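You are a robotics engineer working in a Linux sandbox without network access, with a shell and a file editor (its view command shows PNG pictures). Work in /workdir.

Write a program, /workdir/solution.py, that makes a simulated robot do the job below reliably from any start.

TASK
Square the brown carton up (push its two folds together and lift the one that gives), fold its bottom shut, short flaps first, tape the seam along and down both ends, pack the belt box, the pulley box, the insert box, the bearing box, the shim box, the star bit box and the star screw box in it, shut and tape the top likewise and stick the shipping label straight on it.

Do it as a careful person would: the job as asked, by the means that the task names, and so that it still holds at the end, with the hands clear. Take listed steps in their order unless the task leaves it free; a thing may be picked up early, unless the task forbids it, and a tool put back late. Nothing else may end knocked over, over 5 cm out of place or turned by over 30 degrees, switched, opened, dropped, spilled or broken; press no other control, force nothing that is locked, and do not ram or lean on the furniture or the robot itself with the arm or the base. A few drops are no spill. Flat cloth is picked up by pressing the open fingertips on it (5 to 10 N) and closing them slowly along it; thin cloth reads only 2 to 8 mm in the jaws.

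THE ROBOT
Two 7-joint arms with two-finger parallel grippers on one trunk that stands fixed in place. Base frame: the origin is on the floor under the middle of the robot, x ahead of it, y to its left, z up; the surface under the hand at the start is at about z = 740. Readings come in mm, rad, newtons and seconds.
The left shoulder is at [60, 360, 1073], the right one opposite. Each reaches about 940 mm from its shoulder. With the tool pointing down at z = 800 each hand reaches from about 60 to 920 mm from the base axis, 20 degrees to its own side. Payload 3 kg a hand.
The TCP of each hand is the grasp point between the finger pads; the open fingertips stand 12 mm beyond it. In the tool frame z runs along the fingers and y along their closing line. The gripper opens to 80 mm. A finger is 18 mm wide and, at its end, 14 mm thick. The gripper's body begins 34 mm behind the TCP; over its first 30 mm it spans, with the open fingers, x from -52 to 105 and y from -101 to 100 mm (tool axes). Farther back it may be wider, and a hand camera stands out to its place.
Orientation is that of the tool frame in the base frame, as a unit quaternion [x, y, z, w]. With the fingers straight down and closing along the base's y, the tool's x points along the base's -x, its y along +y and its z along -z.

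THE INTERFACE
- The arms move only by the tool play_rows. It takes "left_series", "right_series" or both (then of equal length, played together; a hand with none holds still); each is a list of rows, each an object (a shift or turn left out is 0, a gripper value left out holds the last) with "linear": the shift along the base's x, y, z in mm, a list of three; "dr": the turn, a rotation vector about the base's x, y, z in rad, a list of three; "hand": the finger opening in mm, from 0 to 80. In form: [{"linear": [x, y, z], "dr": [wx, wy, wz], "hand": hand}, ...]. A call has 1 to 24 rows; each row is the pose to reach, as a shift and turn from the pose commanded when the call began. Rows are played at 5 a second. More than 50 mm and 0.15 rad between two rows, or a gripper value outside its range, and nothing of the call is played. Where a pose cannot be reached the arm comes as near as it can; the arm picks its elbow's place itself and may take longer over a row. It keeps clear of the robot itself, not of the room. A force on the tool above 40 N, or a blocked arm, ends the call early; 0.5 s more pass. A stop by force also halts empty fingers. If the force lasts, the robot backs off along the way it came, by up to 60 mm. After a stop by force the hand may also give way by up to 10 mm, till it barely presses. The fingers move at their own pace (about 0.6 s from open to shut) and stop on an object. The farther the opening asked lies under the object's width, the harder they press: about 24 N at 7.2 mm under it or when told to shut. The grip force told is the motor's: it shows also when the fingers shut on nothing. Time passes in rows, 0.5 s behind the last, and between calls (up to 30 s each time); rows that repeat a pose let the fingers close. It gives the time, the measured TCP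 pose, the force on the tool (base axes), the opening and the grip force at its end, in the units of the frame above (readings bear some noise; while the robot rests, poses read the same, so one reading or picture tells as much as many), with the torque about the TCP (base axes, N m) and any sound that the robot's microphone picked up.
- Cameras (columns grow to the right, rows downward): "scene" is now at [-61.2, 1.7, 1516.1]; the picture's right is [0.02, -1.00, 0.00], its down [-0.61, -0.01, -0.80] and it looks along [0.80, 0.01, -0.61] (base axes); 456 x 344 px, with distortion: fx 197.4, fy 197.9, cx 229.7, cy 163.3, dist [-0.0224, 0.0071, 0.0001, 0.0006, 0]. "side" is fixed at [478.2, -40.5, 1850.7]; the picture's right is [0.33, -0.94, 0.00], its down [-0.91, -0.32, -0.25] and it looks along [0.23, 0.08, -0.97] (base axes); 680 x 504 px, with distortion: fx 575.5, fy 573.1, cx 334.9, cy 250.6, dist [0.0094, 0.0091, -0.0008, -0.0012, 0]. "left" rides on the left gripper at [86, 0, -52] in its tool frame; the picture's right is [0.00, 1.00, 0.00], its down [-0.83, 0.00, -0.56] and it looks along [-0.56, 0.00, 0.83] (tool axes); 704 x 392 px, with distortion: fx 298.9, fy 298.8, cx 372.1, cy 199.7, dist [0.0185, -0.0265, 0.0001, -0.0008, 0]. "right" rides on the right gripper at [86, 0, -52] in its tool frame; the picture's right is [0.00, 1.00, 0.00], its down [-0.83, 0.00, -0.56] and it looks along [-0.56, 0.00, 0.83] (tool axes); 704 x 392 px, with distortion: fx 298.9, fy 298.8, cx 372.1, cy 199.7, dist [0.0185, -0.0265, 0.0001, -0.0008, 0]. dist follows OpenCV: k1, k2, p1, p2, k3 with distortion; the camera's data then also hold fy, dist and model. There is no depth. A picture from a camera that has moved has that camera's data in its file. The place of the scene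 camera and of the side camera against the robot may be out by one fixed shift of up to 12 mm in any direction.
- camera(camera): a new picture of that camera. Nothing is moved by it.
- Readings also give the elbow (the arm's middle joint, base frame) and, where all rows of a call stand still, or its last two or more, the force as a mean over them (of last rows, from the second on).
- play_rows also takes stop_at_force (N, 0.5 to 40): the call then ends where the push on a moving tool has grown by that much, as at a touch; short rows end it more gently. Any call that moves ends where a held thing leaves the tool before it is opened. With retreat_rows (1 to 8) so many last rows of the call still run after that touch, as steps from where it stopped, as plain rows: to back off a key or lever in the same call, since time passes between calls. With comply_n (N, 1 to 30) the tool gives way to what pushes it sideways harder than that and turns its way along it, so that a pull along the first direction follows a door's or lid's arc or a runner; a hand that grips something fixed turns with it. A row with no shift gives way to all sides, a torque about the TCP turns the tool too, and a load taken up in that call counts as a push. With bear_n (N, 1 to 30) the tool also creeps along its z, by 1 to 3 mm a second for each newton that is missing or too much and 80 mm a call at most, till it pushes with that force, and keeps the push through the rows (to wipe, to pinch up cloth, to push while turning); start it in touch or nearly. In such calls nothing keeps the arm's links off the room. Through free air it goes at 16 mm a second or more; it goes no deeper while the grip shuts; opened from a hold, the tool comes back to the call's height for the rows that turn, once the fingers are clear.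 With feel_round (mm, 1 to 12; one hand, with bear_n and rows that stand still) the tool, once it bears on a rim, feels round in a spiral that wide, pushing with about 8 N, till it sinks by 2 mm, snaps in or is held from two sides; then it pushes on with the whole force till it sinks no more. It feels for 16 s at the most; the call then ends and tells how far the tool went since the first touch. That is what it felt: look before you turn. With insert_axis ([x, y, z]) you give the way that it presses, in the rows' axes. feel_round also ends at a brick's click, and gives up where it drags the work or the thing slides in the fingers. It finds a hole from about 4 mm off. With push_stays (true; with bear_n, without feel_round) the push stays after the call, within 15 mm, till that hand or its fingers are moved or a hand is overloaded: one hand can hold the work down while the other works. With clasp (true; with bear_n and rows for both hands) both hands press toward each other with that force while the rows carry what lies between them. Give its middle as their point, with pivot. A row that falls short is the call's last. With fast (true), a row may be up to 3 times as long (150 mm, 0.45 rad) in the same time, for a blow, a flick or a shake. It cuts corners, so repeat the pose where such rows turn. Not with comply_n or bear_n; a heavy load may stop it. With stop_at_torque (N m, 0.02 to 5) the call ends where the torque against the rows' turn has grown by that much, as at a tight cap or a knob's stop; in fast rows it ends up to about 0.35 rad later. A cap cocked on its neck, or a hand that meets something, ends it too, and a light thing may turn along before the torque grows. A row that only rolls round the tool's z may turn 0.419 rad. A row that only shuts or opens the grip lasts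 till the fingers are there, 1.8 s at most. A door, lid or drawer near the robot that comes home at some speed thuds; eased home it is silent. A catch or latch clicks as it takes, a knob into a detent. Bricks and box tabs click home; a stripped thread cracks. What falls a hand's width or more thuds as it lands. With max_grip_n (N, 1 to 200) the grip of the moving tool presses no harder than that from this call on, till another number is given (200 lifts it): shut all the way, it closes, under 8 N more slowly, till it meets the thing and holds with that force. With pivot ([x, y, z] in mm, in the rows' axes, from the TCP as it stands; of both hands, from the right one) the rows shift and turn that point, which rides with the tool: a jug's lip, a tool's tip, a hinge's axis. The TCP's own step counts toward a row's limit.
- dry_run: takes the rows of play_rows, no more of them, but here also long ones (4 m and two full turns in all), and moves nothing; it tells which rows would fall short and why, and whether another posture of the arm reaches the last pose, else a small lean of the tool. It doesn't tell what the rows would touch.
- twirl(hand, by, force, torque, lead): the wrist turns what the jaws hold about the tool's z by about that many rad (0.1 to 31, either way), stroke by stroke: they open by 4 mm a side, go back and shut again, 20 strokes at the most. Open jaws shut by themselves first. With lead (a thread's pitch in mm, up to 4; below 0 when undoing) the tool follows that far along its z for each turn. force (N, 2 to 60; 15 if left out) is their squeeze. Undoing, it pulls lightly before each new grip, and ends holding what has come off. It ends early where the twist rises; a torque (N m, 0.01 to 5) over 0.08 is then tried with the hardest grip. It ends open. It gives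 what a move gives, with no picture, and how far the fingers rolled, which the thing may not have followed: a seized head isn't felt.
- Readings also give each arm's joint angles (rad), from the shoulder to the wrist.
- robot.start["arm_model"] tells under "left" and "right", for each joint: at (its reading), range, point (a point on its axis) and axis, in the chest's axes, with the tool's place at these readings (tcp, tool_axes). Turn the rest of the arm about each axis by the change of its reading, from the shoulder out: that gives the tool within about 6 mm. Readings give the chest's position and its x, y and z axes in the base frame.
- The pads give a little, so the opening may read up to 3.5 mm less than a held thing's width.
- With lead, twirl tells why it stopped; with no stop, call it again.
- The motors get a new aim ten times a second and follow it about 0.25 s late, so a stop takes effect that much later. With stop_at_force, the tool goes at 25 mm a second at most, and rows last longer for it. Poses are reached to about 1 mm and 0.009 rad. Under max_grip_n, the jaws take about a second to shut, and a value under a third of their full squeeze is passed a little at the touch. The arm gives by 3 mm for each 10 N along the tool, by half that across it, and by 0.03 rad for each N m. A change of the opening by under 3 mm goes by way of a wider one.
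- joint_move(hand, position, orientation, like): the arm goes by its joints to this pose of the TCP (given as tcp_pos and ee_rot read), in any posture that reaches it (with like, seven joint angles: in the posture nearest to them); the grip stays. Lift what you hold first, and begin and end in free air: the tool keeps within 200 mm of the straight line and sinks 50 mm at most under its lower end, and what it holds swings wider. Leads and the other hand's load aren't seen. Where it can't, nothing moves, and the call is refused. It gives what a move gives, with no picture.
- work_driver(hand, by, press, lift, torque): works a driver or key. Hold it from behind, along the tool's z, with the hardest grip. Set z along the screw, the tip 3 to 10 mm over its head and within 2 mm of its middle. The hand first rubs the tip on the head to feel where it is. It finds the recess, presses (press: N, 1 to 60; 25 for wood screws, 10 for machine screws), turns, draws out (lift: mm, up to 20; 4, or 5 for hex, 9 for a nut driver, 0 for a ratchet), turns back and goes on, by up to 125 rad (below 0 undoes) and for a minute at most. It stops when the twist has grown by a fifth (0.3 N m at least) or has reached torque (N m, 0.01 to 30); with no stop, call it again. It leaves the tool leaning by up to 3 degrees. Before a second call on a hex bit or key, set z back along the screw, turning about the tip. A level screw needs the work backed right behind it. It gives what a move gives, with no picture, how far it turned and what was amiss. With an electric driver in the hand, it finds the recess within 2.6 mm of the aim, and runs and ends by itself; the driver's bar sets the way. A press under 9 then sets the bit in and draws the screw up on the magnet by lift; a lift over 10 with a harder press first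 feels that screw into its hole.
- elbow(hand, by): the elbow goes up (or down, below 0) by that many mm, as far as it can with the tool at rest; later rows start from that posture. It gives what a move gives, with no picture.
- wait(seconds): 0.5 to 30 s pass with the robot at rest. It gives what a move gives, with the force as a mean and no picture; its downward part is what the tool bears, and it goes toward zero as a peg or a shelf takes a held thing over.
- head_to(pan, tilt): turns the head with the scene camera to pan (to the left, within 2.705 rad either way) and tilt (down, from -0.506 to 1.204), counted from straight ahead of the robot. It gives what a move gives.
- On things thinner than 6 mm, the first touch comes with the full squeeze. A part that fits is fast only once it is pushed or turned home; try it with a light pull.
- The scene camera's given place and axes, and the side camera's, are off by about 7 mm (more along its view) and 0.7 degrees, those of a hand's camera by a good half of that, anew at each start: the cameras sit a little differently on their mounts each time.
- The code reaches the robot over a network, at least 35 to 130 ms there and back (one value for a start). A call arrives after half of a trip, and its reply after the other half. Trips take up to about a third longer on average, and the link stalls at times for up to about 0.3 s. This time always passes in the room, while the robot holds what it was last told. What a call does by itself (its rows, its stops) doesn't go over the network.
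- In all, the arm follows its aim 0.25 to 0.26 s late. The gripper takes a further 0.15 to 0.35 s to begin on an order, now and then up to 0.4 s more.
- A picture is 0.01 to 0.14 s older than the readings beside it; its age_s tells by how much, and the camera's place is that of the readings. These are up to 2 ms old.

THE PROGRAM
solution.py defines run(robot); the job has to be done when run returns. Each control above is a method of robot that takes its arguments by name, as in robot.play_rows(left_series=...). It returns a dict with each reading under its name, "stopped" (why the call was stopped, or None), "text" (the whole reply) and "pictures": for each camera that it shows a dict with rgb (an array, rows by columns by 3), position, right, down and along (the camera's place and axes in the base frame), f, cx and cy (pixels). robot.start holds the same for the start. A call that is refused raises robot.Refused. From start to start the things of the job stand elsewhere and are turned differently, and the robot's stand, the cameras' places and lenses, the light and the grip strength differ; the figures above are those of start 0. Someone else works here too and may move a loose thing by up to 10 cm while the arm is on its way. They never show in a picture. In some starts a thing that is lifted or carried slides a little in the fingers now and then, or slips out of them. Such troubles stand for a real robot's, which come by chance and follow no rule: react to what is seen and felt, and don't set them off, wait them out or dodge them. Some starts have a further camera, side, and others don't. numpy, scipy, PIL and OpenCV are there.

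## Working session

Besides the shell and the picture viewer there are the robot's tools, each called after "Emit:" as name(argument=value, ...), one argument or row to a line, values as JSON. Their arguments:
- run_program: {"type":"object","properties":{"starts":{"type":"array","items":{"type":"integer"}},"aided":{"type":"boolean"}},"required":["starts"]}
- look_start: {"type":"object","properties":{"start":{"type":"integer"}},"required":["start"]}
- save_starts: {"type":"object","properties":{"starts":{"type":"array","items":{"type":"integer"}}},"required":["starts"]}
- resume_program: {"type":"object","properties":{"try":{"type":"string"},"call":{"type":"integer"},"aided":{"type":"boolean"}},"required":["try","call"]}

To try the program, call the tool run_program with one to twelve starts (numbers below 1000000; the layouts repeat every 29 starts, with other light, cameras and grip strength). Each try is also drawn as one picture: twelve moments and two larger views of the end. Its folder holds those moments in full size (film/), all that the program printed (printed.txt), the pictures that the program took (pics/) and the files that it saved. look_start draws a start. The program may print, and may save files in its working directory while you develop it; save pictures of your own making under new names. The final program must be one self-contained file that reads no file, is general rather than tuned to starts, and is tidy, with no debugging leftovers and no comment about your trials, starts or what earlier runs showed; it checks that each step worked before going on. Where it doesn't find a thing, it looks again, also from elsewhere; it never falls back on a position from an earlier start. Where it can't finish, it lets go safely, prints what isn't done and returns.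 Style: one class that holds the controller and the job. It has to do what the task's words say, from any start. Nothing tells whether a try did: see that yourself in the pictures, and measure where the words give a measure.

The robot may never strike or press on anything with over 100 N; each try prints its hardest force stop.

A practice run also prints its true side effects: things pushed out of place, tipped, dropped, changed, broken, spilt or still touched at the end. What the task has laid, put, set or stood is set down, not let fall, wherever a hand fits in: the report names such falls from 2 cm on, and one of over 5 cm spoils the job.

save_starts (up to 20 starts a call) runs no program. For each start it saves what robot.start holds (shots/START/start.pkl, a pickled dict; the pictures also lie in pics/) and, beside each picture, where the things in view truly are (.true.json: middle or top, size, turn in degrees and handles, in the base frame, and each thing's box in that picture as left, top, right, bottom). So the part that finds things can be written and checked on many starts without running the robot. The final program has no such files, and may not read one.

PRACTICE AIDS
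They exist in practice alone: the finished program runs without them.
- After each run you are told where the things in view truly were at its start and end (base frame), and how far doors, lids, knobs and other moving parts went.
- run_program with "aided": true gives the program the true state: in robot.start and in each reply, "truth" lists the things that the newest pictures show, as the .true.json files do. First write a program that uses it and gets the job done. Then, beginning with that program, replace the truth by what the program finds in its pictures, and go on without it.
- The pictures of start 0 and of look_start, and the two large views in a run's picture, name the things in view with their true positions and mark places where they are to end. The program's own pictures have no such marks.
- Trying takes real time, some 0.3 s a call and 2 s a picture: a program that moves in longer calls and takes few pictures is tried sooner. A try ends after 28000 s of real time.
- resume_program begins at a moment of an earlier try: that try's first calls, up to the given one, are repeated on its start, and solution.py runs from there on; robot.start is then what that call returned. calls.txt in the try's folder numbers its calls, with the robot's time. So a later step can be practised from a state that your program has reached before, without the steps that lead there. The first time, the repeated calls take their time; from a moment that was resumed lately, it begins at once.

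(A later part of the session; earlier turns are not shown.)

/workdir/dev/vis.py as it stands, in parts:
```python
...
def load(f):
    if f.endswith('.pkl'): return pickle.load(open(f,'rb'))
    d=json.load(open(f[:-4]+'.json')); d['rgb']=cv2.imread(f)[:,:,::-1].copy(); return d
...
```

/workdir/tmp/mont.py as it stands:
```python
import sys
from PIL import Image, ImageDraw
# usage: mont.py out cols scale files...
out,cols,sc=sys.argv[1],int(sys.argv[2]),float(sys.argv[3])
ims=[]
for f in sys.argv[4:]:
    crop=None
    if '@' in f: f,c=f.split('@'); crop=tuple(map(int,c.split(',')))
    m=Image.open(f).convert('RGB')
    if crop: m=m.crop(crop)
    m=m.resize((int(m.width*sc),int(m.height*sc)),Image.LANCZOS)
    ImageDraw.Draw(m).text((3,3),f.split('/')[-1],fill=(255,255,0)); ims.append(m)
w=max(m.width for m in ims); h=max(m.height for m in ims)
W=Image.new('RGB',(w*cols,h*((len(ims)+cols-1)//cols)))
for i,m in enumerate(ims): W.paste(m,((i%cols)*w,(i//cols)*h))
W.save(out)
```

View /workdir/tmp/m.png

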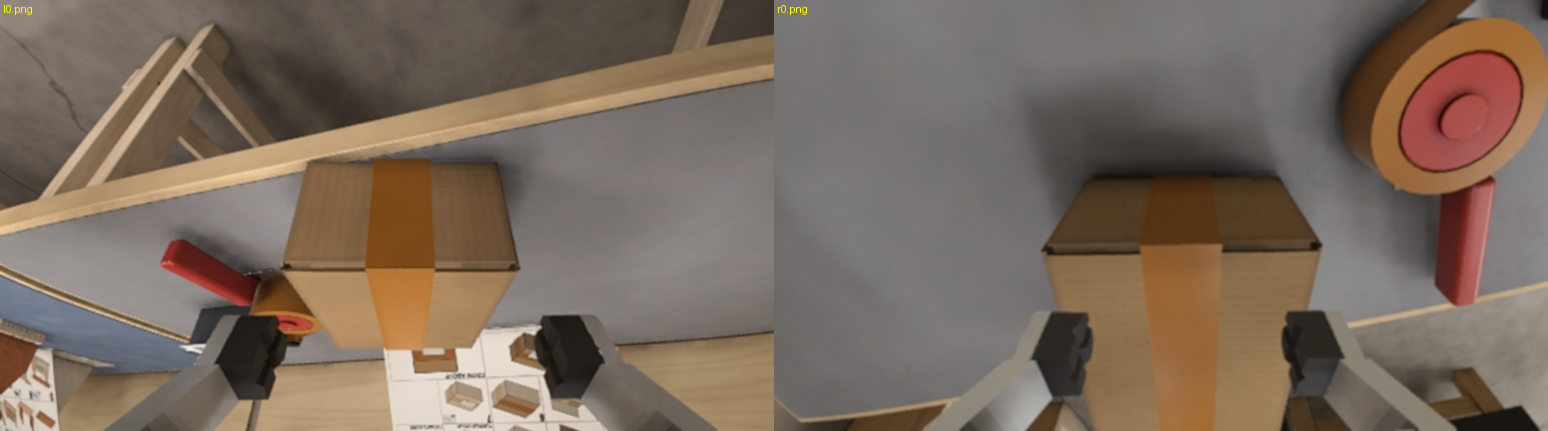

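Emit:
resume_program(
  try="055_start5",
  call=517,
  aided=true,
)

```text
start 5: the program ran to its end; ended at 923 s after 54 calls; force stops 0; side effects: pk carton back top is still touched; picture: runs/056_start5/film.png
truly, at the start (base frame, mm): brown carton middle [725.0, 130.0, 742.0], turned -90.0 degrees; belt box middle [710.0, 320.0, 754.0], turned -92.0 degrees; brown carton inside top [680.0, 130.0, 823.0], turned -90.0 degrees; pulley box middle [800.0, 310.0, 755.0], turned -86.0 degrees; insert box middle [625.0, 315.0, 751.0], turned -87.0 degrees; bearing box middle [640.0, 415.0, 754.0], turned -95.0 degrees; shim box middle [885.0, 340.0, 750.0], turned -88.0 degrees; star bit box middle [805.0, 415.0, 750.0], turned -94.0 degrees; star screw box middle [725.0, 420.0, 751.0], turned -84.0 degrees; shipping label middle [845.0, -380.0, 815.0], turned -90.0 degrees; brown carton back bottom flap middle [634.0, -30.0, 751.0], turned to 0.0 degrees (shut 90.0, open 0.0); brown carton back wall middle [725.0, -30.0, 751.0], turned to 178.0 degrees (shut 90.0, open 0.0); brown carton front bottom flap middle [634.0, 130.0, 742.0], turned to 0.0 degrees (shut 90.0, open 0.0); brown carton left bottom flap middle [638.0, 160.0, 748.0], turned to 0.0 degrees (shut 90.0, open 0.0); brown carton left wall middle [725.0, 160.0, 748.0], turned to 2.0 degrees (shut 90.0, open 0.0); red tape gun middle [744.0, -241.0, 769.0], turned 2.0 degrees
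truly, at the end (base frame, mm): brown carton middle [647.0, -96.0, 793.0], turned 165.0 degrees; shipping label middle [664.0, -52.0, 845.0], turned -105.0 degrees; brown carton back top flap middle [679.0, 23.0, 843.0], turned to 90.0 degrees (shut 90.0, open 0.0); brown carton back wall middle [690.0, 62.0, 792.0], turned to 90.1 degrees (shut 90.0, open 0.0); brown carton left top flap middle [737.0, -35.0, 839.0], turned to 89.7 degrees (shut 90.0, open 0.0); brown carton front top flap middle [657.0, -56.0, 843.0], turned to 90.0 degrees (shut 90.0, open 0.0); brown carton right top flap middle [600.0, 2.0, 839.0], turned to 89.7 degrees (shut 90.0, open 0.0); brown carton left wall middle [776.0, -46.0, 792.0], turned to 89.9 degrees (shut 90.0, open 0.0); brown carton right wall middle [560.0, 13.0, 792.0], turned to 89.9 degrees (shut 90.0, open 0.0); red tape gun middle [752.0, -241.0, 769.0], turned 2.0 degrees; leaflet middle [1159.0, 30.0, 873.0], turned -90.0 degrees
truly, parts that move: brown carton back bottom flap turns from 90 (shut) to 0 (open) degrees: 0 at the start, 0 to 90 on the way, 90 at the end; brown carton back wall turns from 90 (shut) to 0 (open) degrees: 178 at the start, 90.1 to 178 on the way, 90.1 at the end; brown carton front bottom flap turns from 90 (shut) to 0 (open) degrees: 0 at the start, 0 to 0 on the way, 0 at the end; brown carton left bottom flap turns from 90 (shut) to 0 (open) degrees: 0 at the start, 0 to 89.7 on the way, 89.7 at the end; brown carton left wall turns from 90 (shut) to 0 (open) degrees: 2 at the start, 2 to 89.9 on the way, 89.9 at the end; brown carton front top flap turns from 90 (shut) to 0 (open) degrees: 48.4 at the start, 48.4 to 90.3 on the way, 90 at the end; brown carton back top flap turns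 from 90 (shut) to 0 (open) degrees: 48.9 at the start, 48.9 to 90.3 on the way, 90 at the end; brown carton right top flap turns from 90 (shut) to 0 (open) degrees: 87.1 at the start, 87.1 to 90 on the way, 89.7 at the end
grip t873 l dp[-0.2 -0.3  0.2] F[-0.3 -0.1 -0.1] g79.8 r dp[-0.4 -0.2  3.9] F[0.5 0.4 6.9] g0.0 
   T: label feeder [871, -380, 777] yaw-90.0 tilt0; shipping label [858, -380, 826] yaw-90.0 tilt0
{'name': 'shipping label', 'centre': [794.0, -377.0, 876.0], 'size': [76.0, 114.0, 0.0], 'yaw': -91.0, 'tilt': 49, 'foot_top_z': [834.0, 917.0]}
over t882 l dp[-0.4 -0.6  0.3] F[-0.1  0.   0. ] g79.8 r dp[-1.1 -1.4 -1. ] F[-0.2  0.1  0.1] g0.4  [0.26, -0.1, -0.05, 2.17, 0.0, 1.08, -0.83] [-0.42, 0.64, 1.16, 2.08, -1.87, 1.12, 0.49]
press left [716.1  47.  861.6] [0.06, 0.25, 0.22]
press left [716.3  47.1 859.4] [-1.21, 0.18, 6.45]
press left [716.2  47.2 859.3] [0.14, 0.66, 9.55]
press left [716.1  47.3 859.3] [-0.2, 0.33, 11.87]
54 t898 l dp[-0.3 -1.6  7.2] F[-0.2  0.7 11.5] g59.7 r dp[-0.3 -0.4 -0.1] F[ 0.1 -0.1  0.2] g0.4 
45 t900 l dp[-0.2 -1.6  7.2] F[ 0.1  0.3 11.8] g59.7 r dp[-1.3  0.3 -0.2] F[ 0.2 -0.2  0.1] g0.4 
35 t903 l dp[-0.2 -1.6  7.2] F[-0.1  0.3 11.6] g59.7 r dp[-1.4  0.6 -0. ] F[ 0.  -0.   0.2] g0.4 
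22 t905 l dp[-0.2 -1.6  7.2] F[-0.   0.7 11.3] g59.7 r dp[-0.6  1.  -0.2] F[ 0.1 -0.   0.3] g0.4 
10 t907 l dp[-0.2 -1.6  7.2] F[-0.1  0.3 11.1] g59.7 r dp[-0.5  0.8  0. ] F[-0.6  1.1  0. ] g0.4 
2 t909 l dp[-0.4 -1.9  7.2] F[ 0.7 -0.1 10.8] g59.7 r dp[-0.8 -0.   4.8] F[-4.9 -2.9 10.8] g0.3 
open t912 l dp[-0.4 -1.9  7.2] F[ 0.5 -1.1 11. ] g59.7 r dp[-0.9 -0.4  4.4] F[ 0.1  0.2 -0.3] g16.0 
10 t915 l dp[-0.4 -1.8  7.2] F[ 0.6 -1.2 11.2] g59.5 r dp[ 0.  -0.7 -0.6] F[ 0.1 -0.1 -0. ] g16.0 
   T: shipping label [667, -53, 861] yaw-105.0 tilt17
25 t917 l dp[-0.4 -1.8  7.2] F[ 0.6 -0.8 10.9] g59.5 r dp[ 0.4 -0.8 -0.1] F[0.  0.1 0. ] g16.0 
   T: shipping label [664, -52, 845] yaw-105.0 tilt0
50 t921 l dp[-0.4 -1.8  7.2] F[ 0.1 -0.7 11.3] g59.5 r dp[-0.9  0.9  0.5] F[-0.2 -0.2 -0.1] g16.0 
   T: shipping label [664, -52, 845] yaw-105.0 tilt0
   T: shipping label [664, -52, 845] yaw-105.0 tilt0
```

```bash
cd /workdir; R=runs/056_start5; python3 tmp/mont.py tmp/m.png 3 0.75 $R/r0.png $R/r1.png $R/r2.png $R/l0.png $R/l1.png $R/l2.png
```

```text
(no output)
```

View /workdir/tmp/m.png

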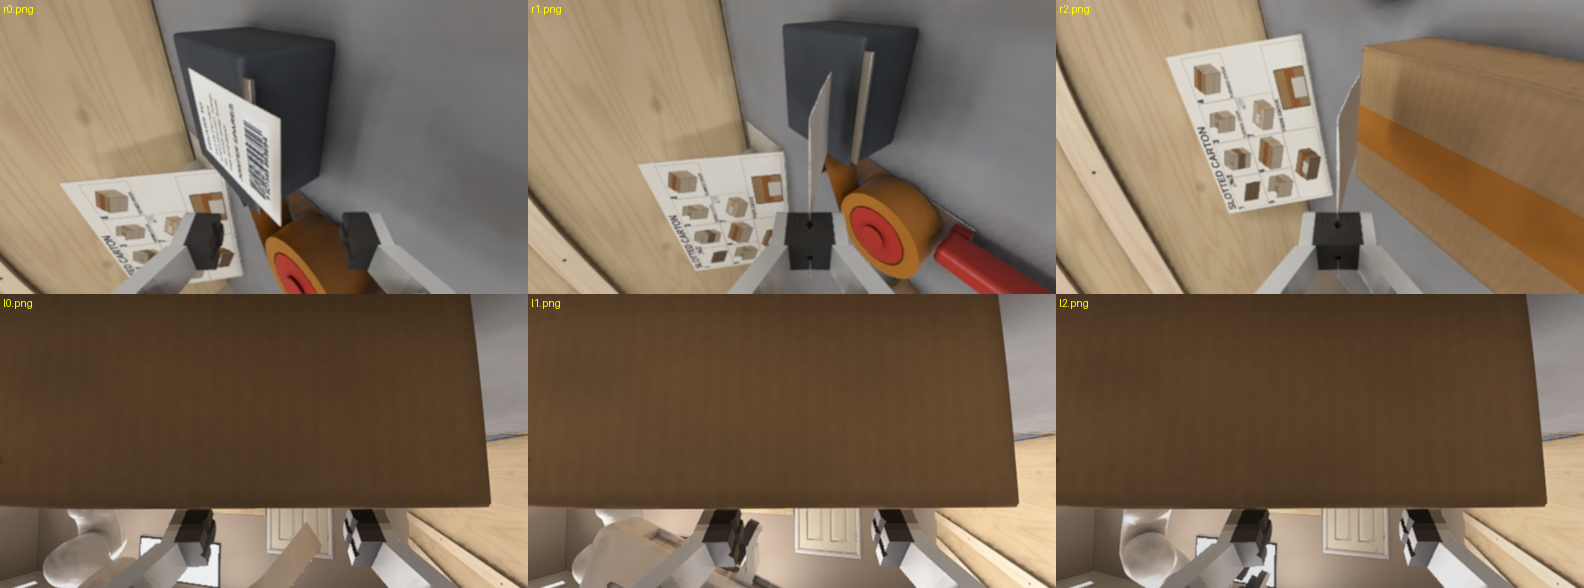

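```bash
cd /workdir; python3 tmp/mont.py tmp/m.png 5 1.55 $(for i in 1 2 3 4 6 7 8 9 10 11 12 13 14 15 16 17 18 19 20 21; do echo shots/$i/pics/000_scene.png@130,110,330,240; done); python3 - <<'EOF'
import json,pickle
for s in range(29):
    T=json.load(open(f'/workdir/shots/{s}/pics/000_scene.true.json'))
    L=T if isinstance(T,list) else [v for v in T.values() if isinstance(v,list)][0]
    D={t['name']:t for t in L}
    S=pickle.load(open(f'/workdir/shots/{s}/start.pkl','rb'))
    print(s,D.get('brown carton',{}).get('foot_top_z'),[int(v) for v in S['left_tcp_pos']],[int(v) for v in S['right_tcp_pos']],'side' in S['pictures'],end=' | ')
print([k for k in D if 'goal' in k]); print(list(S.keys())); print({k:(v if k!='rgb' else v.shape) for k,v in S['pictures']['left'].items()})
EOF
```

```text
0 [740.0, 743.0] [501, 382, 1049] [533, -93, 1067] True | 1 [740.0, 743.0] [434, 414, 1049] [606, -103, 1077] True | 2 [740.0, 743.0] [525, 438, 993] [482, -52, 1042] True | 3 [740.0, 743.0] [498, 426, 1007] [610, -11, 1009] True | 4 [740.0, 743.0] [522, 397, 1039] [613, -111, 1060] True | 5 [740.0, 743.0] [495, 400, 1045] [483, -46, 1044] True | 6 [740.0, 743.0] [518, 445, 1043] [522, -35, 1002] True | 7 [740.0, 743.0] [528, 416, 1072] [645, -112, 978] True | 8 [740.0, 743.0] [492, 486, 1008] [480, -68, 1023] True | 9 [740.0, 743.0] [541, 371, 989] [483, -39, 1025] True | 10 None [400, 326, 1068] [564, -108, 1066] True | 11 [740.0, 743.0] [535, 399, 1060] [568, -26, 1059] True | 12 [740.0, 743.0] [453, 411, 1033] [531, -74, 995] True | 13 [740.0, 743.0] [478, 412, 984] [580, -32, 987] True | 14 [740.0, 743.0] [528, 390, 1028] [570, -30, 995] True | 15 [740.0, 743.0] [514, 368, 990] [628, -42, 983] True | 16 [740.0, 743.0] [523, 410, 981] [482, -50, 984] True | 17 [740.0, 743.0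] [276, 720, 997] [480, -70, 1042] True | 18 None [449, 297, 1043] [678, -133, 1042] True | 19 [740.0, 743.0] [519, 401, 1015] [408, -38, 1048] True | 20 [740.0, 743.0] [510, 390, 1049] [503, -111, 1031] True | 21 [740.0, 743.0] [541, 425, 1027] [406, -58, 1082] True | 22 [740.0, 743.0] [497, 485, 1032] [481, -63, 1030] True | 23 None [447, 297, 1032] [612, -123, 1013] True | 24 [740.0, 743.0] [487, 400, 1053] [483, -42, 1044] True | 25 [740.0, 743.0] [463, 398, 1074] [680, -135, 1001] True | 26 [740.0, 743.0] [490, 402, 1017] [612, -37, 1014] True | 27 [740.0, 743.0] [485, 353, 987] [578, -29, 997] True | 28 [740.0, 743.0] [440, 359, 983] [520, -26, 1078] True | []
['stopped', 'text', 't', 'left_tcp_pos', 'left_ee_rot', 'left_contact_force', 'left_torque', 'left_finger_gap', 'left_gripper_force', 'left_joint angles', 'left_elbow', 'right_tcp_pos', 'right_ee_rot', 'right_contact_force', 'right_torque', 'right_finger_gap', 'right_gripper_force', 'right_joint angles', 'right_elbow', 'chest position', 'chest axes', 'head pan, tilt', 'pictures', 'arm_model']
{'position': array([ 354. ,  359. , 1035.8]), 'right': array([-4.0e-04,  1.0e+00, -1.1e-03]), 'down': array([0.8264, 0.0009, 0.5631]), 'along': array([ 5.631e-01, -7.000e-04, -8.264e-01]), 'f': 298.9, 'cx': 372.1, 'cy': 199.7, 'fy': 298.8, 'dist': array([ 0.0185, -0.0265,  0.0001, -0.0008,  0.    ]), 'model': 'radial', 'age_s': 0.09, 'rgb': (392, 704, 3)}
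```

View /workdir/tmp/m.png

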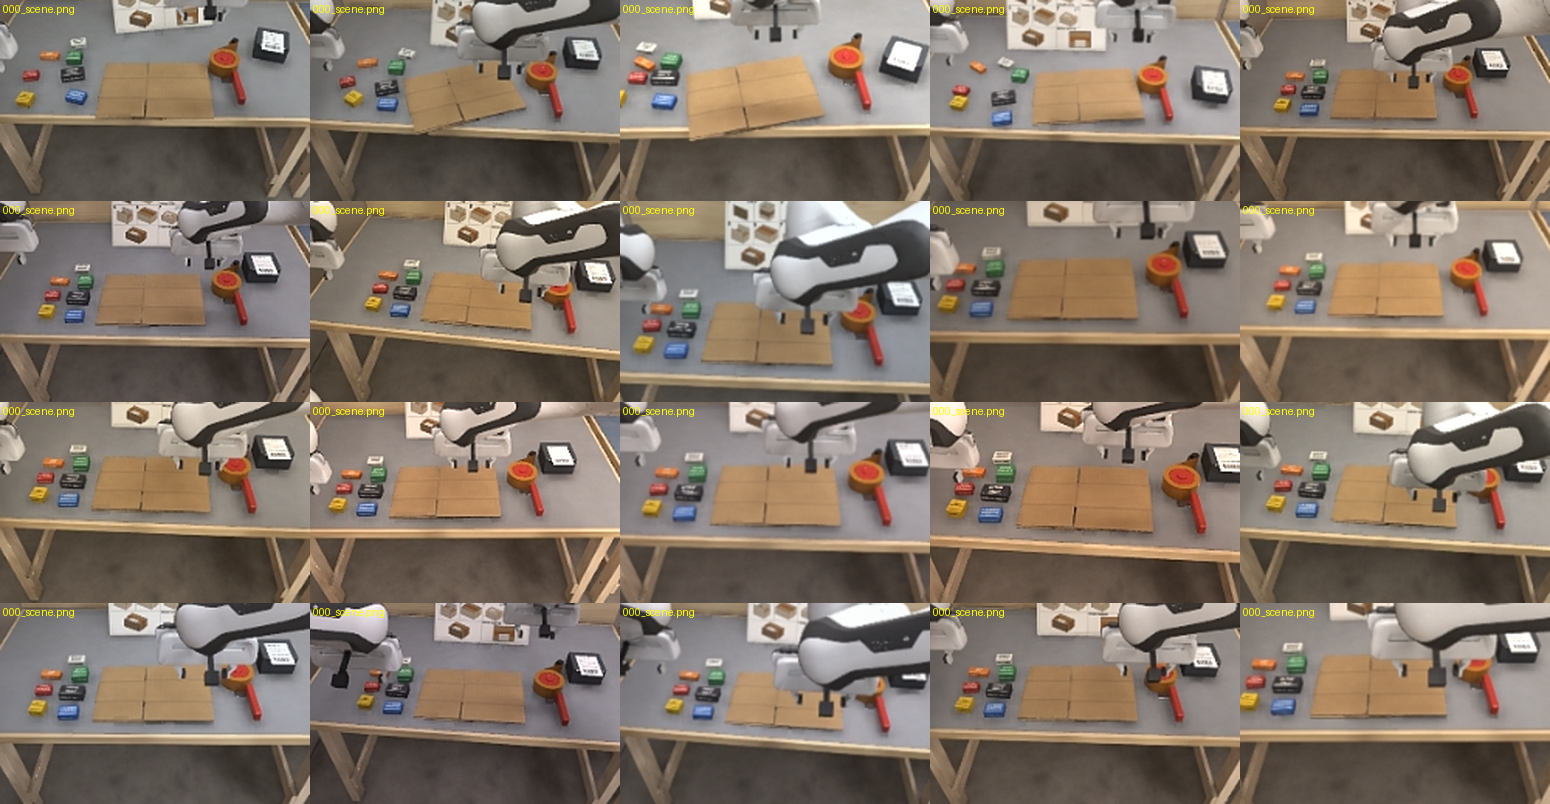

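```bash
cd /workdir; for f in e7 e8; do echo "## $f"; cat dev/$f.py; done; grep -v "^truly" runs/013_start5/printed.txt | cut -c1-200 | head -40; ls runs/013_start5 | head; grep -v "^truly" runs/022_start5/printed.txt | cut -c1-220 | head -12
```

```text
## e7
def run(robot):
    b=B(robot); R0=np.c_[-Y,X,Z]
    def tq(tag,t=1.5):
        b.wait(t); o=b.last
        F=(V(o['left_mean force'])-V(o['right_mean force']))/2; T=o['left_torque'][0]+o['right_torque'][0]
        ph=b.truth(b.r.camera(camera='side')).get('brown carton left wall',{}).get('now',np.nan); a=np.radians(ph)
        print(tag,ph,'M %.2f'%(T+0.09*(F@V(0,np.sin(a),np.cos(a)))),'F',F,'T %.2f %.2f'%(o['left_torque'][0],o['right_torque'][0]),'g',o['left_finger_gap'],o['right_finger_gap'],o.get('sound',''))
    def to(ph,fl=10):
        L,R=pinch(V(606,20,880),R0,ph,fl); b.path(left=[L],right=[R],step=15,rstep=0.07); tq('ph%d'%ph)
    for ph in (90,70,55,90,110,130): to(ph)
    tq('hold',10); tq('hold',20)
    for ph in (110,90,70,90,130,150,160,170): to(ph,10 if ph<150 else 16)
    b.cam('scene','sc'); b.cam('side','sd')
    for ph in (150,130,110,90,75): to(ph)
## e8
def run(robot):
    b=B(robot); R0=np.c_[-Y,X,Z]
    def tq(tag): b.wait(0.5); o=b.last; print(tag,'t%.0f'%o['t'],*['%s dp%s F%s g%.1f'%(h[0],b.pose(h)[0]-b.cmd[h][0],V(o[h+'_mean force']),o[h+'_finger_gap']) for h in ('left','right')],o.get('sound',''))
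    def to(c,R,ph,fl,**k):
        L,Rr=pinch(V(c),R,ph,fl); b.path(left=[L],right=[Rr],step=30,rstep=0.1,**k)
    for a in (20,45,70,90): to((606+a*0.6,20,880+a*0.35),rotv(Y,a)@R0,90,10)
    R1=rotv(Y,90)@R0; tq('up'); print(b.last['left_joint angles'],b.last['right_joint angles'])
    to((660,20,900),R1,112,5); to((660,20,900),R1,135,0); tq('135'); b.tr('wall')
    to((660,20,900),R1,112,5); to((660,20,900),R1,92,5); to((660,20,880),R1,92,5)
    to((660,20,860),R1,92,5,stop_at_force=3); tq('down')
    b.path(left=[(None,None,30)]*3,right=[(None,None,30)]*3)
    b.path(left=[(b.cmd['left'][0]+V(0,10,60),None)],right=[(b.cmd['right'][0]+V(0,-10,60),None)])
    b.path(left=[(b.cmd['left'][0]+V(0,100,30),None)],right=[(b.cmd['right'][0]+V(0,-100,30),None)])
    b.tr('carton',name='s0'); b.wait(10); b.tr('wall'); b.cam('scene','sc')
14.181818181818182 t=19.8  l [607.4 204.3 755.8] F[-0.3 27.2  3.5] g40.3 | r [ 606.2 -194.8  759.7] F[ -0.2 -26.    1.3] g39.9 
5 t=20.9  l [607.7 203.8 755.7] F[-1.7 27.8  2.9] g40.3 | r [ 606.5 -194.6  768.3] F[  0.1 -26.2   1.3] g39.9 
   T: C left wall [608, 115, 753] 5.1
10 t=22.6  l [607.7 203.7 755.6] F[ 0.7 29.7  3.3] g40.3 | r [ 606.6 -193.2  781.8] F[ -0.6 -25.9   2.5] g39.9 
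   T: C left wall [608, 116, 759] 10.0
15 t=24.2  l [607.7 203.8 755.6] F[ 0.5 28.3  2.3] g40.3 | r [ 608.2 -189.7  797.5] F[ -2.4 -27.1   6.6] g39.9 
   T: C left wall [609, 118, 767] 15.9
20 t=25.9  l [606.9 204.1 755.5] F[ 0.1 25.4  3.4] g40.3 | r [ 606.9 -185.1  812. ] F[ -1.3 -23.9   6.9] g39.9 
   T: C left wall [608, 120, 774] 21.3
30 t=28.3  l [607.  203.6 755.3] F[-1.5 19.7  2.9] g40.3 | r [ 606.6 -173.4  837.1] F[ -1.  -16.4   7.2] g39.9 
   T: C left wall [608, 126, 787] 31.4
40 t=30.8  l [606.7 203.7 755.2] F[ 0.8 13.7  0.5] g40.3 | r [ 606.5 -157.   859.9] F[ -0.1 -11.9   8. ] g39.9 
   T: C left wall [608, 134, 798] 41.6
50 t=33.2  l [605.7 203.8 755. ] F[ 0.7 10.1  0.2] g40.3 | r [ 606.  -136.1  880.1] F[ 0.7 -7.9  8. ] g39.9 
   T: C left wall [607, 145, 808] 52.2
55 t=34.9  l [605.9 203.8 754.8] F[ 1.   9.5 -0.7] g40.3 | r [ 605.9 -124.6  888.7] F[ 0.2 -8.9  7. ] g39.9 
   T: C left wall [607, 151, 812] 57.4
45 t=37.7  l [605.7 203.3 755.2] F[ 1.   7.7 -2. ] g40.3 | r [ 605.1 -147.7  870.7] F[-1.  -7.6  7.3] g39.9 
35 t=40.2  l [605.1 204.8 755. ] F[-0.2  2.9  1.5] g40.3 | r [ 605.4 -166.5  847.4] F[-0.6 -2.8  1.6] g39.9 
30 t=42.2  l [606.6 211.9 755.1] F[-0.5 -0.3  0.8] g40.3 | r [ 604.5 -182.5  833.9] F[ 0.5  0.9 -0.4] g39.9 
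   T: C left wall [606, 119, 768] 16.6; C right wall [606, -102, 765] 16.6
   T: C left wall [606, 119, 768] 16.6; C right wall [606, -102, 765] 16.6
  off right [ 82.  -59.2 -37.8]
  TXT ['right hand out of reach, approached as far as the arm can: row 12 (row 12: joint 2, 5 at its end (1 is at the shoulder); short by 10.0 mm and 0.175 rad)']
  off right [ 82.1 -59.4 -37.9]
 t=55.1  l [ 451.2  150.5 1000.7] F[ 0.   0.4 -0.1] g79.7 | r [ 532.1 -148.   990.3] F[0.4 0.  1. ] g79.9 
(array([ 451.2,  150.5, 1000.7]), array([[-1., -0.,  0.],
       [-0.,  1.,  0.],
       [-0., -0., -1.]]))
  off right [ 82.  -59.4 -37.9]
  off right [ 82.  -59.4 -37.9]
 t=60.0  l [ 450.6  149.1 1000.7] F[0.1 0.4 0.8] g79.7 | r [ 532.  -148.   990.3] F[ 0.2  0.6 -0.2] g79.9 
(array([ 450.6,  149.1, 1000.7]), array([[ 0.,  1.,  0.],
       [ 1.,  0., -0.],
       [-0.,  0., -1.]]))
calls.txt
film.png
hand0.pkl
hand0.png
hand1.pkl
hand1.png
l.pkl
l.png
printed.txt
r.pkl
jl t52 l dp[0.2 0.2 0. ] F[ 0.2 -0.1  0. ] g18.1 r dp[ 0.7 -0.4 -0.3] F[-0.1  0.1  0.1] g18.0  [1.17, 0.49, -0.31, 2.82, -2.49, 1.67, -1.09] [-2.09, 0.58, 2.14, 2.68, -0.42, 0.82, -1.15]
jr t60 l dp[0.2 0.2 0. ] F[ 0.2 -0.3 -0.1] g18.1 r dp[0.1 0.  0. ] F[-0.1 -0.1  0. ] g18.0  [1.17, 0.49, -0.31, 2.82, -2.49, 1.67, -1.09] [1.17, 0.46, -0.31, 2.78, -2.52, 1.48, 1.44]
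pre t62 l dp[ 1.8  3.3 -0.1] F[-0.1 -0.   0. ] g18.1 r dp[-0.8  1.8  1.4] F[-0.   0.1 -0.1] g18.0  [1.13, 0.79, -0.17, 2.54, -2.38, 1.69, -1.08] [1.15, 0.76, -0.18, 2.5, -2.4, 1.48, 1.45]
in t67 l dp[-0.8  2.6 -1.1] F[-0.1 -0.1  0. ] g18.1 r dp[-0.1  0.4  1.4] F[ 0.  -0.1 -0.2] g18.0  [1.09, 0.8, -0.23, 2.44, -2.46, 1.61, -1.11] [1.09, 0.8, -0.23, 2.38, -2.48, 1.41, 1.43]
grip t69 l dp[-0.8  2.8 -1.1] F[0.  0.5 0.3] g3.0 r dp[-0.1  0.3  1.3] F[-0.1 -0.8 -0.1] g3.2 
135 t78 l dp[-1.4 -1.7 -1. ] F[-0.3 -4.  -3.9] g2.9 r dp[0.4 1.3 2.1] F[0.3 3.8 2.8] g3.2  [0.73, 0.51, 0.08, 2.6, -2.16, 1.77, 0.78] [1.51, 0.63, -0.65, 2.46, -1.96, 0.99, -0.82]
   T: C left wall [610, 132, 849] 135.0
down t84 l dp[-0.1  0.   0.1] F[ 0.1  0.1 -0.5] g2.9 r dp[ 0.1  0.1 -0.1] F[-0.7 -0.7  4.2] g3.2  [0.84, 0.64, -0.17, 2.48, -2.52, 1.76, 0.03] [1.23, 0.74, -0.52, 2.29, -2.45, 0.96, 0.2]
   T: C [672, 22, 743] yaw-90.0 tilt1; C back bottom flap [580, 17, 906] -0.1; C front bottom flap [581, 22, 744] 1.3; C left bottom flap [584, 135, 826] -4.4; C left wall [672, 131, 827] 88.7; C right bottom flap [584, 
away t90 l dp[-0.1  1.  -3.3] F[ 0.1 -0.1 -0.1] g23.9 r dp[-3.6  1.3 -1.7] F[-0.1  0.2 -0.1] g24.0  [0.86, 0.18, -0.3, 3.01, -2.65, 1.84, 0.03] [1.33, 0.06, -0.75, 2.89, -2.63, 1.11, -0.03]
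   T: C [668, 22, 742] yaw-92.0 tilt0; C back bottom flap [575, -8, 902] -0.1; C back wall [667, -10, 902] 101.7; C left bottom flap [583, 121, 823] -1.5; C left wall [671, 117, 822] 78.3; C right bottom flap [576, -104,
```

```bash
cd /workdir; ls; ls dev; wc -l dev/*.py; cat dev/lib.py
```

```text
dev
pics
runs
shots
solution.py
start0
tmp
e1.py
e10.py
e11.py
e12.py
e13.py
e14.py
e15.py
e16.py
e17.py
e18.py
e19.py
e2.py
e20.py
e21.py
e22.py
e23.py
e24.py
e25.py
e26.py
e27.py
e28.py
e29.py
e3.py
e30.py
e31.py
e4.py
e5.py
e6.py
e7.py
e8.py
e9.py
job.py
kin.py
lib.py
mk.sh
vis.py
   15 dev/e1.py
   13 dev/e10.py
   16 dev/e11.py
   30 dev/e12.py
   12 dev/e13.py
   26 dev/e14.py
   15 dev/e15.py
   16 dev/e16.py
   12 dev/e17.py
   18 dev/e18.py
   11 dev/e19.py
   19 dev/e2.py
    8 dev/e20.py
    9 dev/e21.py
    6 dev/e22.py
    7 dev/e23.py
   18 dev/e24.py
    5 dev/e25.py
    2 dev/e26.py
   15 dev/e27.py
   11 dev/e28.py
   13 dev/e29.py
   22 dev/e3.py
    7 dev/e30.py
   20 dev/e31.py
   11 dev/e4.py
   15 dev/e5.py
   25 dev/e6.py
   14 dev/e7.py
   14 dev/e8.py
   18 dev/e9.py
  247 dev/job.py
   94 dev/kin.py
  137 dev/lib.py
   38 dev/vis.py
  959 total
import numpy as np, cv2, time, json, pickle
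from scipy.spatial.transform import Rotation as Rot, Slerp
np.set_printoptions(precision=1, suppress=True, linewidth=200)
def V(*a): return np.array(a[0] if len(a)==1 else a, float)
def unit(v): v=V(v); return v/np.linalg.norm(v)
def frame(z, y=None, x=None):
    z=unit(z)
    if y is not None:
        y=V(y); y=unit(y-z*(y@z)); x=np.cross(y,z)
    else:
        x=V(x); x=unit(x-z*(x@z)); y=np.cross(z,x)
    return np.c_[x,y,z]
def rotv(axis,deg): return Rot.from_rotvec(unit(axis)*np.radians(deg)).as_matrix()
DOWN=frame((0,0,-1),(0,1,0))
X,Y,Z=np.eye(3)
class B:
    def __init__(s,robot):
        s.r=robot; s.last=robot.start; s.n=0
        s.cmd={h:s.pose(h) for h in ('left','right')}
    def pose(s,h):
        return V(s.last[h+'_tcp_pos']), Rot.from_quat(s.last[h+'_ee_rot']).as_matrix()
    def F(s,h): return V(s.last[h+'_contact_force'])
    def rep(s,tag=''):
        o=s.last
        print(tag,'t=%.1f'%o['t'],'STOP:%s'%o['stopped'][8:62] if o['stopped'] else '', ' | '.join('%s %s F%s g%.1f'%(h[0],V(o[h+'_tcp_pos']),V(o[h+'_contact_force']),o[h+'_finger_gap']) for h in ('left','right')), o.get('sound',''))
    def path(s,left=None,right=None,step=40,rstep=0.14,**kw):
        """each is a list of waypoints (p,R,hand); lists of equal length"""
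        W={h:w for h,w in (('left',left),('right',right)) if w}
        n=len(next(iter(W.values())))
        rows={h:[] for h in W}; cur={h:s.cmd[h] for h in W}
        for i in range(n):
            k=1; tg={}
            for h in W:
                w=list(W[h][i])+[None]*2
                p=cur[h][0] if w[0] is None else V(w[0]); R=cur[h][1] if w[1] is None else w[1]
                rv=Rot.from_matrix(R@cur[h][1].T).as_rotvec()
                k=max(k,int(np.ceil(np.linalg.norm(p-cur[h][0])/step-1e-6)),int(np.ceil(np.linalg.norm(rv)/rstep-1e-6)))
                tg[h]=(p,R,rv,w[2])
            for h in W:
                p,R,rv,g=tg[h]
                for j in range(1,k+1):
                    rows[h].append((cur[h][0]+(p-cur[h][0])*j/k, Rot.from_rotvec(rv*j/k).as_matrix()@cur[h][1], g))
                cur[h]=(p,R)
        N=len(next(iter(rows.values())))
        for a in range(0,N,24):
            args={}
            for h in W:
                p0,R0=s.cmd[h]; L=[]
                for p,R,g in rows[h][a:a+24]:
                    d={'linear':(p-p0).tolist(),'dr':Rot.from_matrix(R@R0.T).as_rotvec().tolist()}
                    if g is not None: d['hand']=float(g)
                    L.append(d)
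                args[h+'_series']=L
            s.last=s.r.play_rows(**args,**kw); s.n+=1
            if s.last['stopped']:
                for h in W: s.cmd[h]=s.pose(h)
                return False
            for h in W:
                s.cmd[h]=rows[h][min(a+24,N)-1][:2]
                if np.linalg.norm(s.pose(h)[0]-s.cmd[h][0])>25: print('  off',h,s.pose(h)[0]-s.cmd[h][0])
            ex=[l for l in s.last['text'].split('\n') if not l.startswith(('t:','left_','right_','chest','head','left joints','right joints','stops so far','hardest press'))]
            if ex: print('  TXT',ex)
            for h in W:
                if any(l.startswith(h+' hand out of reach') for l in ex): print(s.q('left'),s.q('right')); raise SystemExit('reach')
        return True
    def go(s,h,p=None,R=None,g=None,**kw): return s.path(**{h:[(p,R,g)]},**kw)
    def jm(s,h,p,R,like=None):
        k={'like':list(like)} if like is not None else {}
        s.last=s.r.joint_move(hand=h,position=list(map(float,p)),orientation=Rot.from_matrix(R).as_quat().tolist(),**k)
        s.cmd[h]=s.pose(h)
    def cam(s,c,name=None):
        o=s.r.camera(camera=c); s.shot=o
        P=o['pictures'][c]
        if name:
            cv2.imwrite(name+'.png',P['rgb'][:,:,::-1]); pickle.dump({k:v for k,v in P.items()},open(name+'.pkl','wb'))
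        return P
    def truth(s,o=None):
        return {t['name']:t for t in (o or s.shot).get('truth',[])}
    def lookpose(s,target,dirn,dist,up):
        """tool pose whose camera looks along dirn at the target; up = world direction of picture's up"""
        al=unit(dirn); dn=-V(up); dn=unit(dn-al*(dn@al)); rt=np.cross(dn,al)
        Ct=np.c_[[0,1,0],[-0.826,0,-0.563],[-0.563,0,0.826]]
        R=np.c_[rt,dn,al]@Ct.T
        u,_,vt=np.linalg.svd(R); R=u@vt
        return V(target)-al*dist-R@V(86,0,-52),R
    def tr(s,*keys,cam='side',name=None):
        s.cam(cam,name); T=s.truth(); out=[]
        for n,t in T.items():
            if any(k in n for k in keys) and 'inside' not in n:
                out.append('%s %s %s'%(n.replace('brown carton','C'),[int(v) for v in t['centre']], t['now'] if 'now' in t else 'yaw%s tilt%s'%(t['yaw'],t['tilt'])))
        print('   T:','; '.join(sorted(out))); return T
    def q(s,h): return np.round(s.last[h+'_joint angles'],2).tolist()
    def tq(s,tag,t=0.5,q=False):
        s.wait(t); o=s.last
        print(tag,'t%.0f'%o['t'],*['%s dp%s F%s g%.1f'%(h[0],s.pose(h)[0]-s.cmd[h][0],V(o[h+'_mean force']),o[h+'_finger_gap']) for h in ('left','right')],o.get('sound',''),*([s.q('left'),s.q('right')] if q else []))
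    def both(s,L,R,**k): return s.path(left=[L],right=[R],**k)
    def grip(s,g,n=3): return s.path(left=[(None,None,g)]*n,right=[(None,None,g)]*n)
    def hold(s,h,g,n=3): return s.path(**{h:[(None,None,g)]*n})
    def wait(s,t=1): s.last=s.r.wait(seconds=t)
def gunpose(roller,th,t=X,n=Z):
    """t = trailing direction on the surface, n = its normal"""
    t=V(t); n=V(n)
    a=t*np.cos(np.radians(th))-n*np.sin(np.radians(th)); b=t*np.sin(np.radians(th))+n*np.cos(np.radians(th)); c=np.cross(a,b)
    return V(roller)-188*a+33*b, np.c_[-a,b,-c]
def pinch(c,Rc,phi,fl=0,sl=-1,sr=1,r1=125,r2=35,toe=15,back=0):
    eu,eh,ew=Rc.T; a=np.radians(phi); t=np.radians(toe); f=np.radians(fl)
    d=eu*np.cos(a)+ew*np.sin(a); n=-eu*np.sin(a)+ew*np.cos(a)
    eL=eh*np.cos(f)-n*np.sin(f); eR=eh*np.cos(f)+n*np.sin(f)
    zL=eL*np.cos(t)+d*np.sin(t); zR=eR*np.cos(t)-d*np.sin(t)
    L=(c-110*eu+d*(r1-80)+1.8*n-47*eh-62*eL-back*zL, frame(zL,x=-d*sl))
    R=(c+110*eu+d*(r2-80)-1.8*n-47*eh-62*eR-back*zR, frame(zR,x=d*sr))
    return L,R
def flap_push(hinge,u,al,be,r,xdir,half=14,off=0):
    """closed fingers on the outer face of a flap folded by al; u inward; be = dip of the tool"""
    a,b_=np.radians(al),np.radians(be)
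    e=u*np.sin(a)+Z*np.cos(a); m=-u*np.cos(a)+Z*np.sin(a)
    f=u*np.cos(b_)-Z*np.sin(b_); p=u*np.sin(b_)+Z*np.cos(b_)
    T=V(hinge)+r*e+3.6*m+half*p*np.clip((al-be)/10,-1,1)
    return T-12*f+off*V(xdir), frame(f,x=xdir)
def fpush(hinge,u,al,r,be,xdir,th=3.6,half=9):
    """finger on the face of a flap turned by al toward u; tool dips by be toward u"""
    a,b_=np.radians(al),np.radians(be)
    e=u*np.sin(a)+Z*np.cos(a); m=-u*np.cos(a)+Z*np.sin(a)
    f=u*np.cos(b_)-Z*np.sin(b_); p=u*np.sin(b_)+Z*np.cos(b_)
    T=V(hinge)+r*e+th*m+half*p*np.clip((al-be)/20,-1,1)
    if th and be>90+al: T=V(hinge)+80*e+th*m-half*p+(80-r)*f
    return T-12*f, frame(f,x=xdir)
def ydown(yaw): return rotv(Z,yaw)@DOWN
def cpose(b,name=None):
    T=b.tr('wall','flap',name=name); k=T['brown carton inside']; w=T.get('brown carton left wall') or T.get('brown carton right wall')
    t=rotv(Z,k['yaw'])@X
    if t[0]-t[1]<0: t=-t
    print('   c',k['top'],k['yaw'])
    return V(k['top'][0],k['top'][1],0),t,np.cross(Z,t)
def flaps(b,tag,name=None):
    b.cam('side',name); T=b.truth(); k=T.get('brown carton inside',{})
    print(tag,' '.join('%s%s:%s'%(n.split()[2][0],n.split()[3][0],t['now']) for n,t in sorted(T.items()) if 'now' in t),k.get('top'),k.get('yaw'),'| L',b.F('left'),b.pose('left')[0]-b.cmd['left'][0],'R',b.F('right'),b.pose('right')[0]-b.cmd['right'][0],b.last.get('sound',''))
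```

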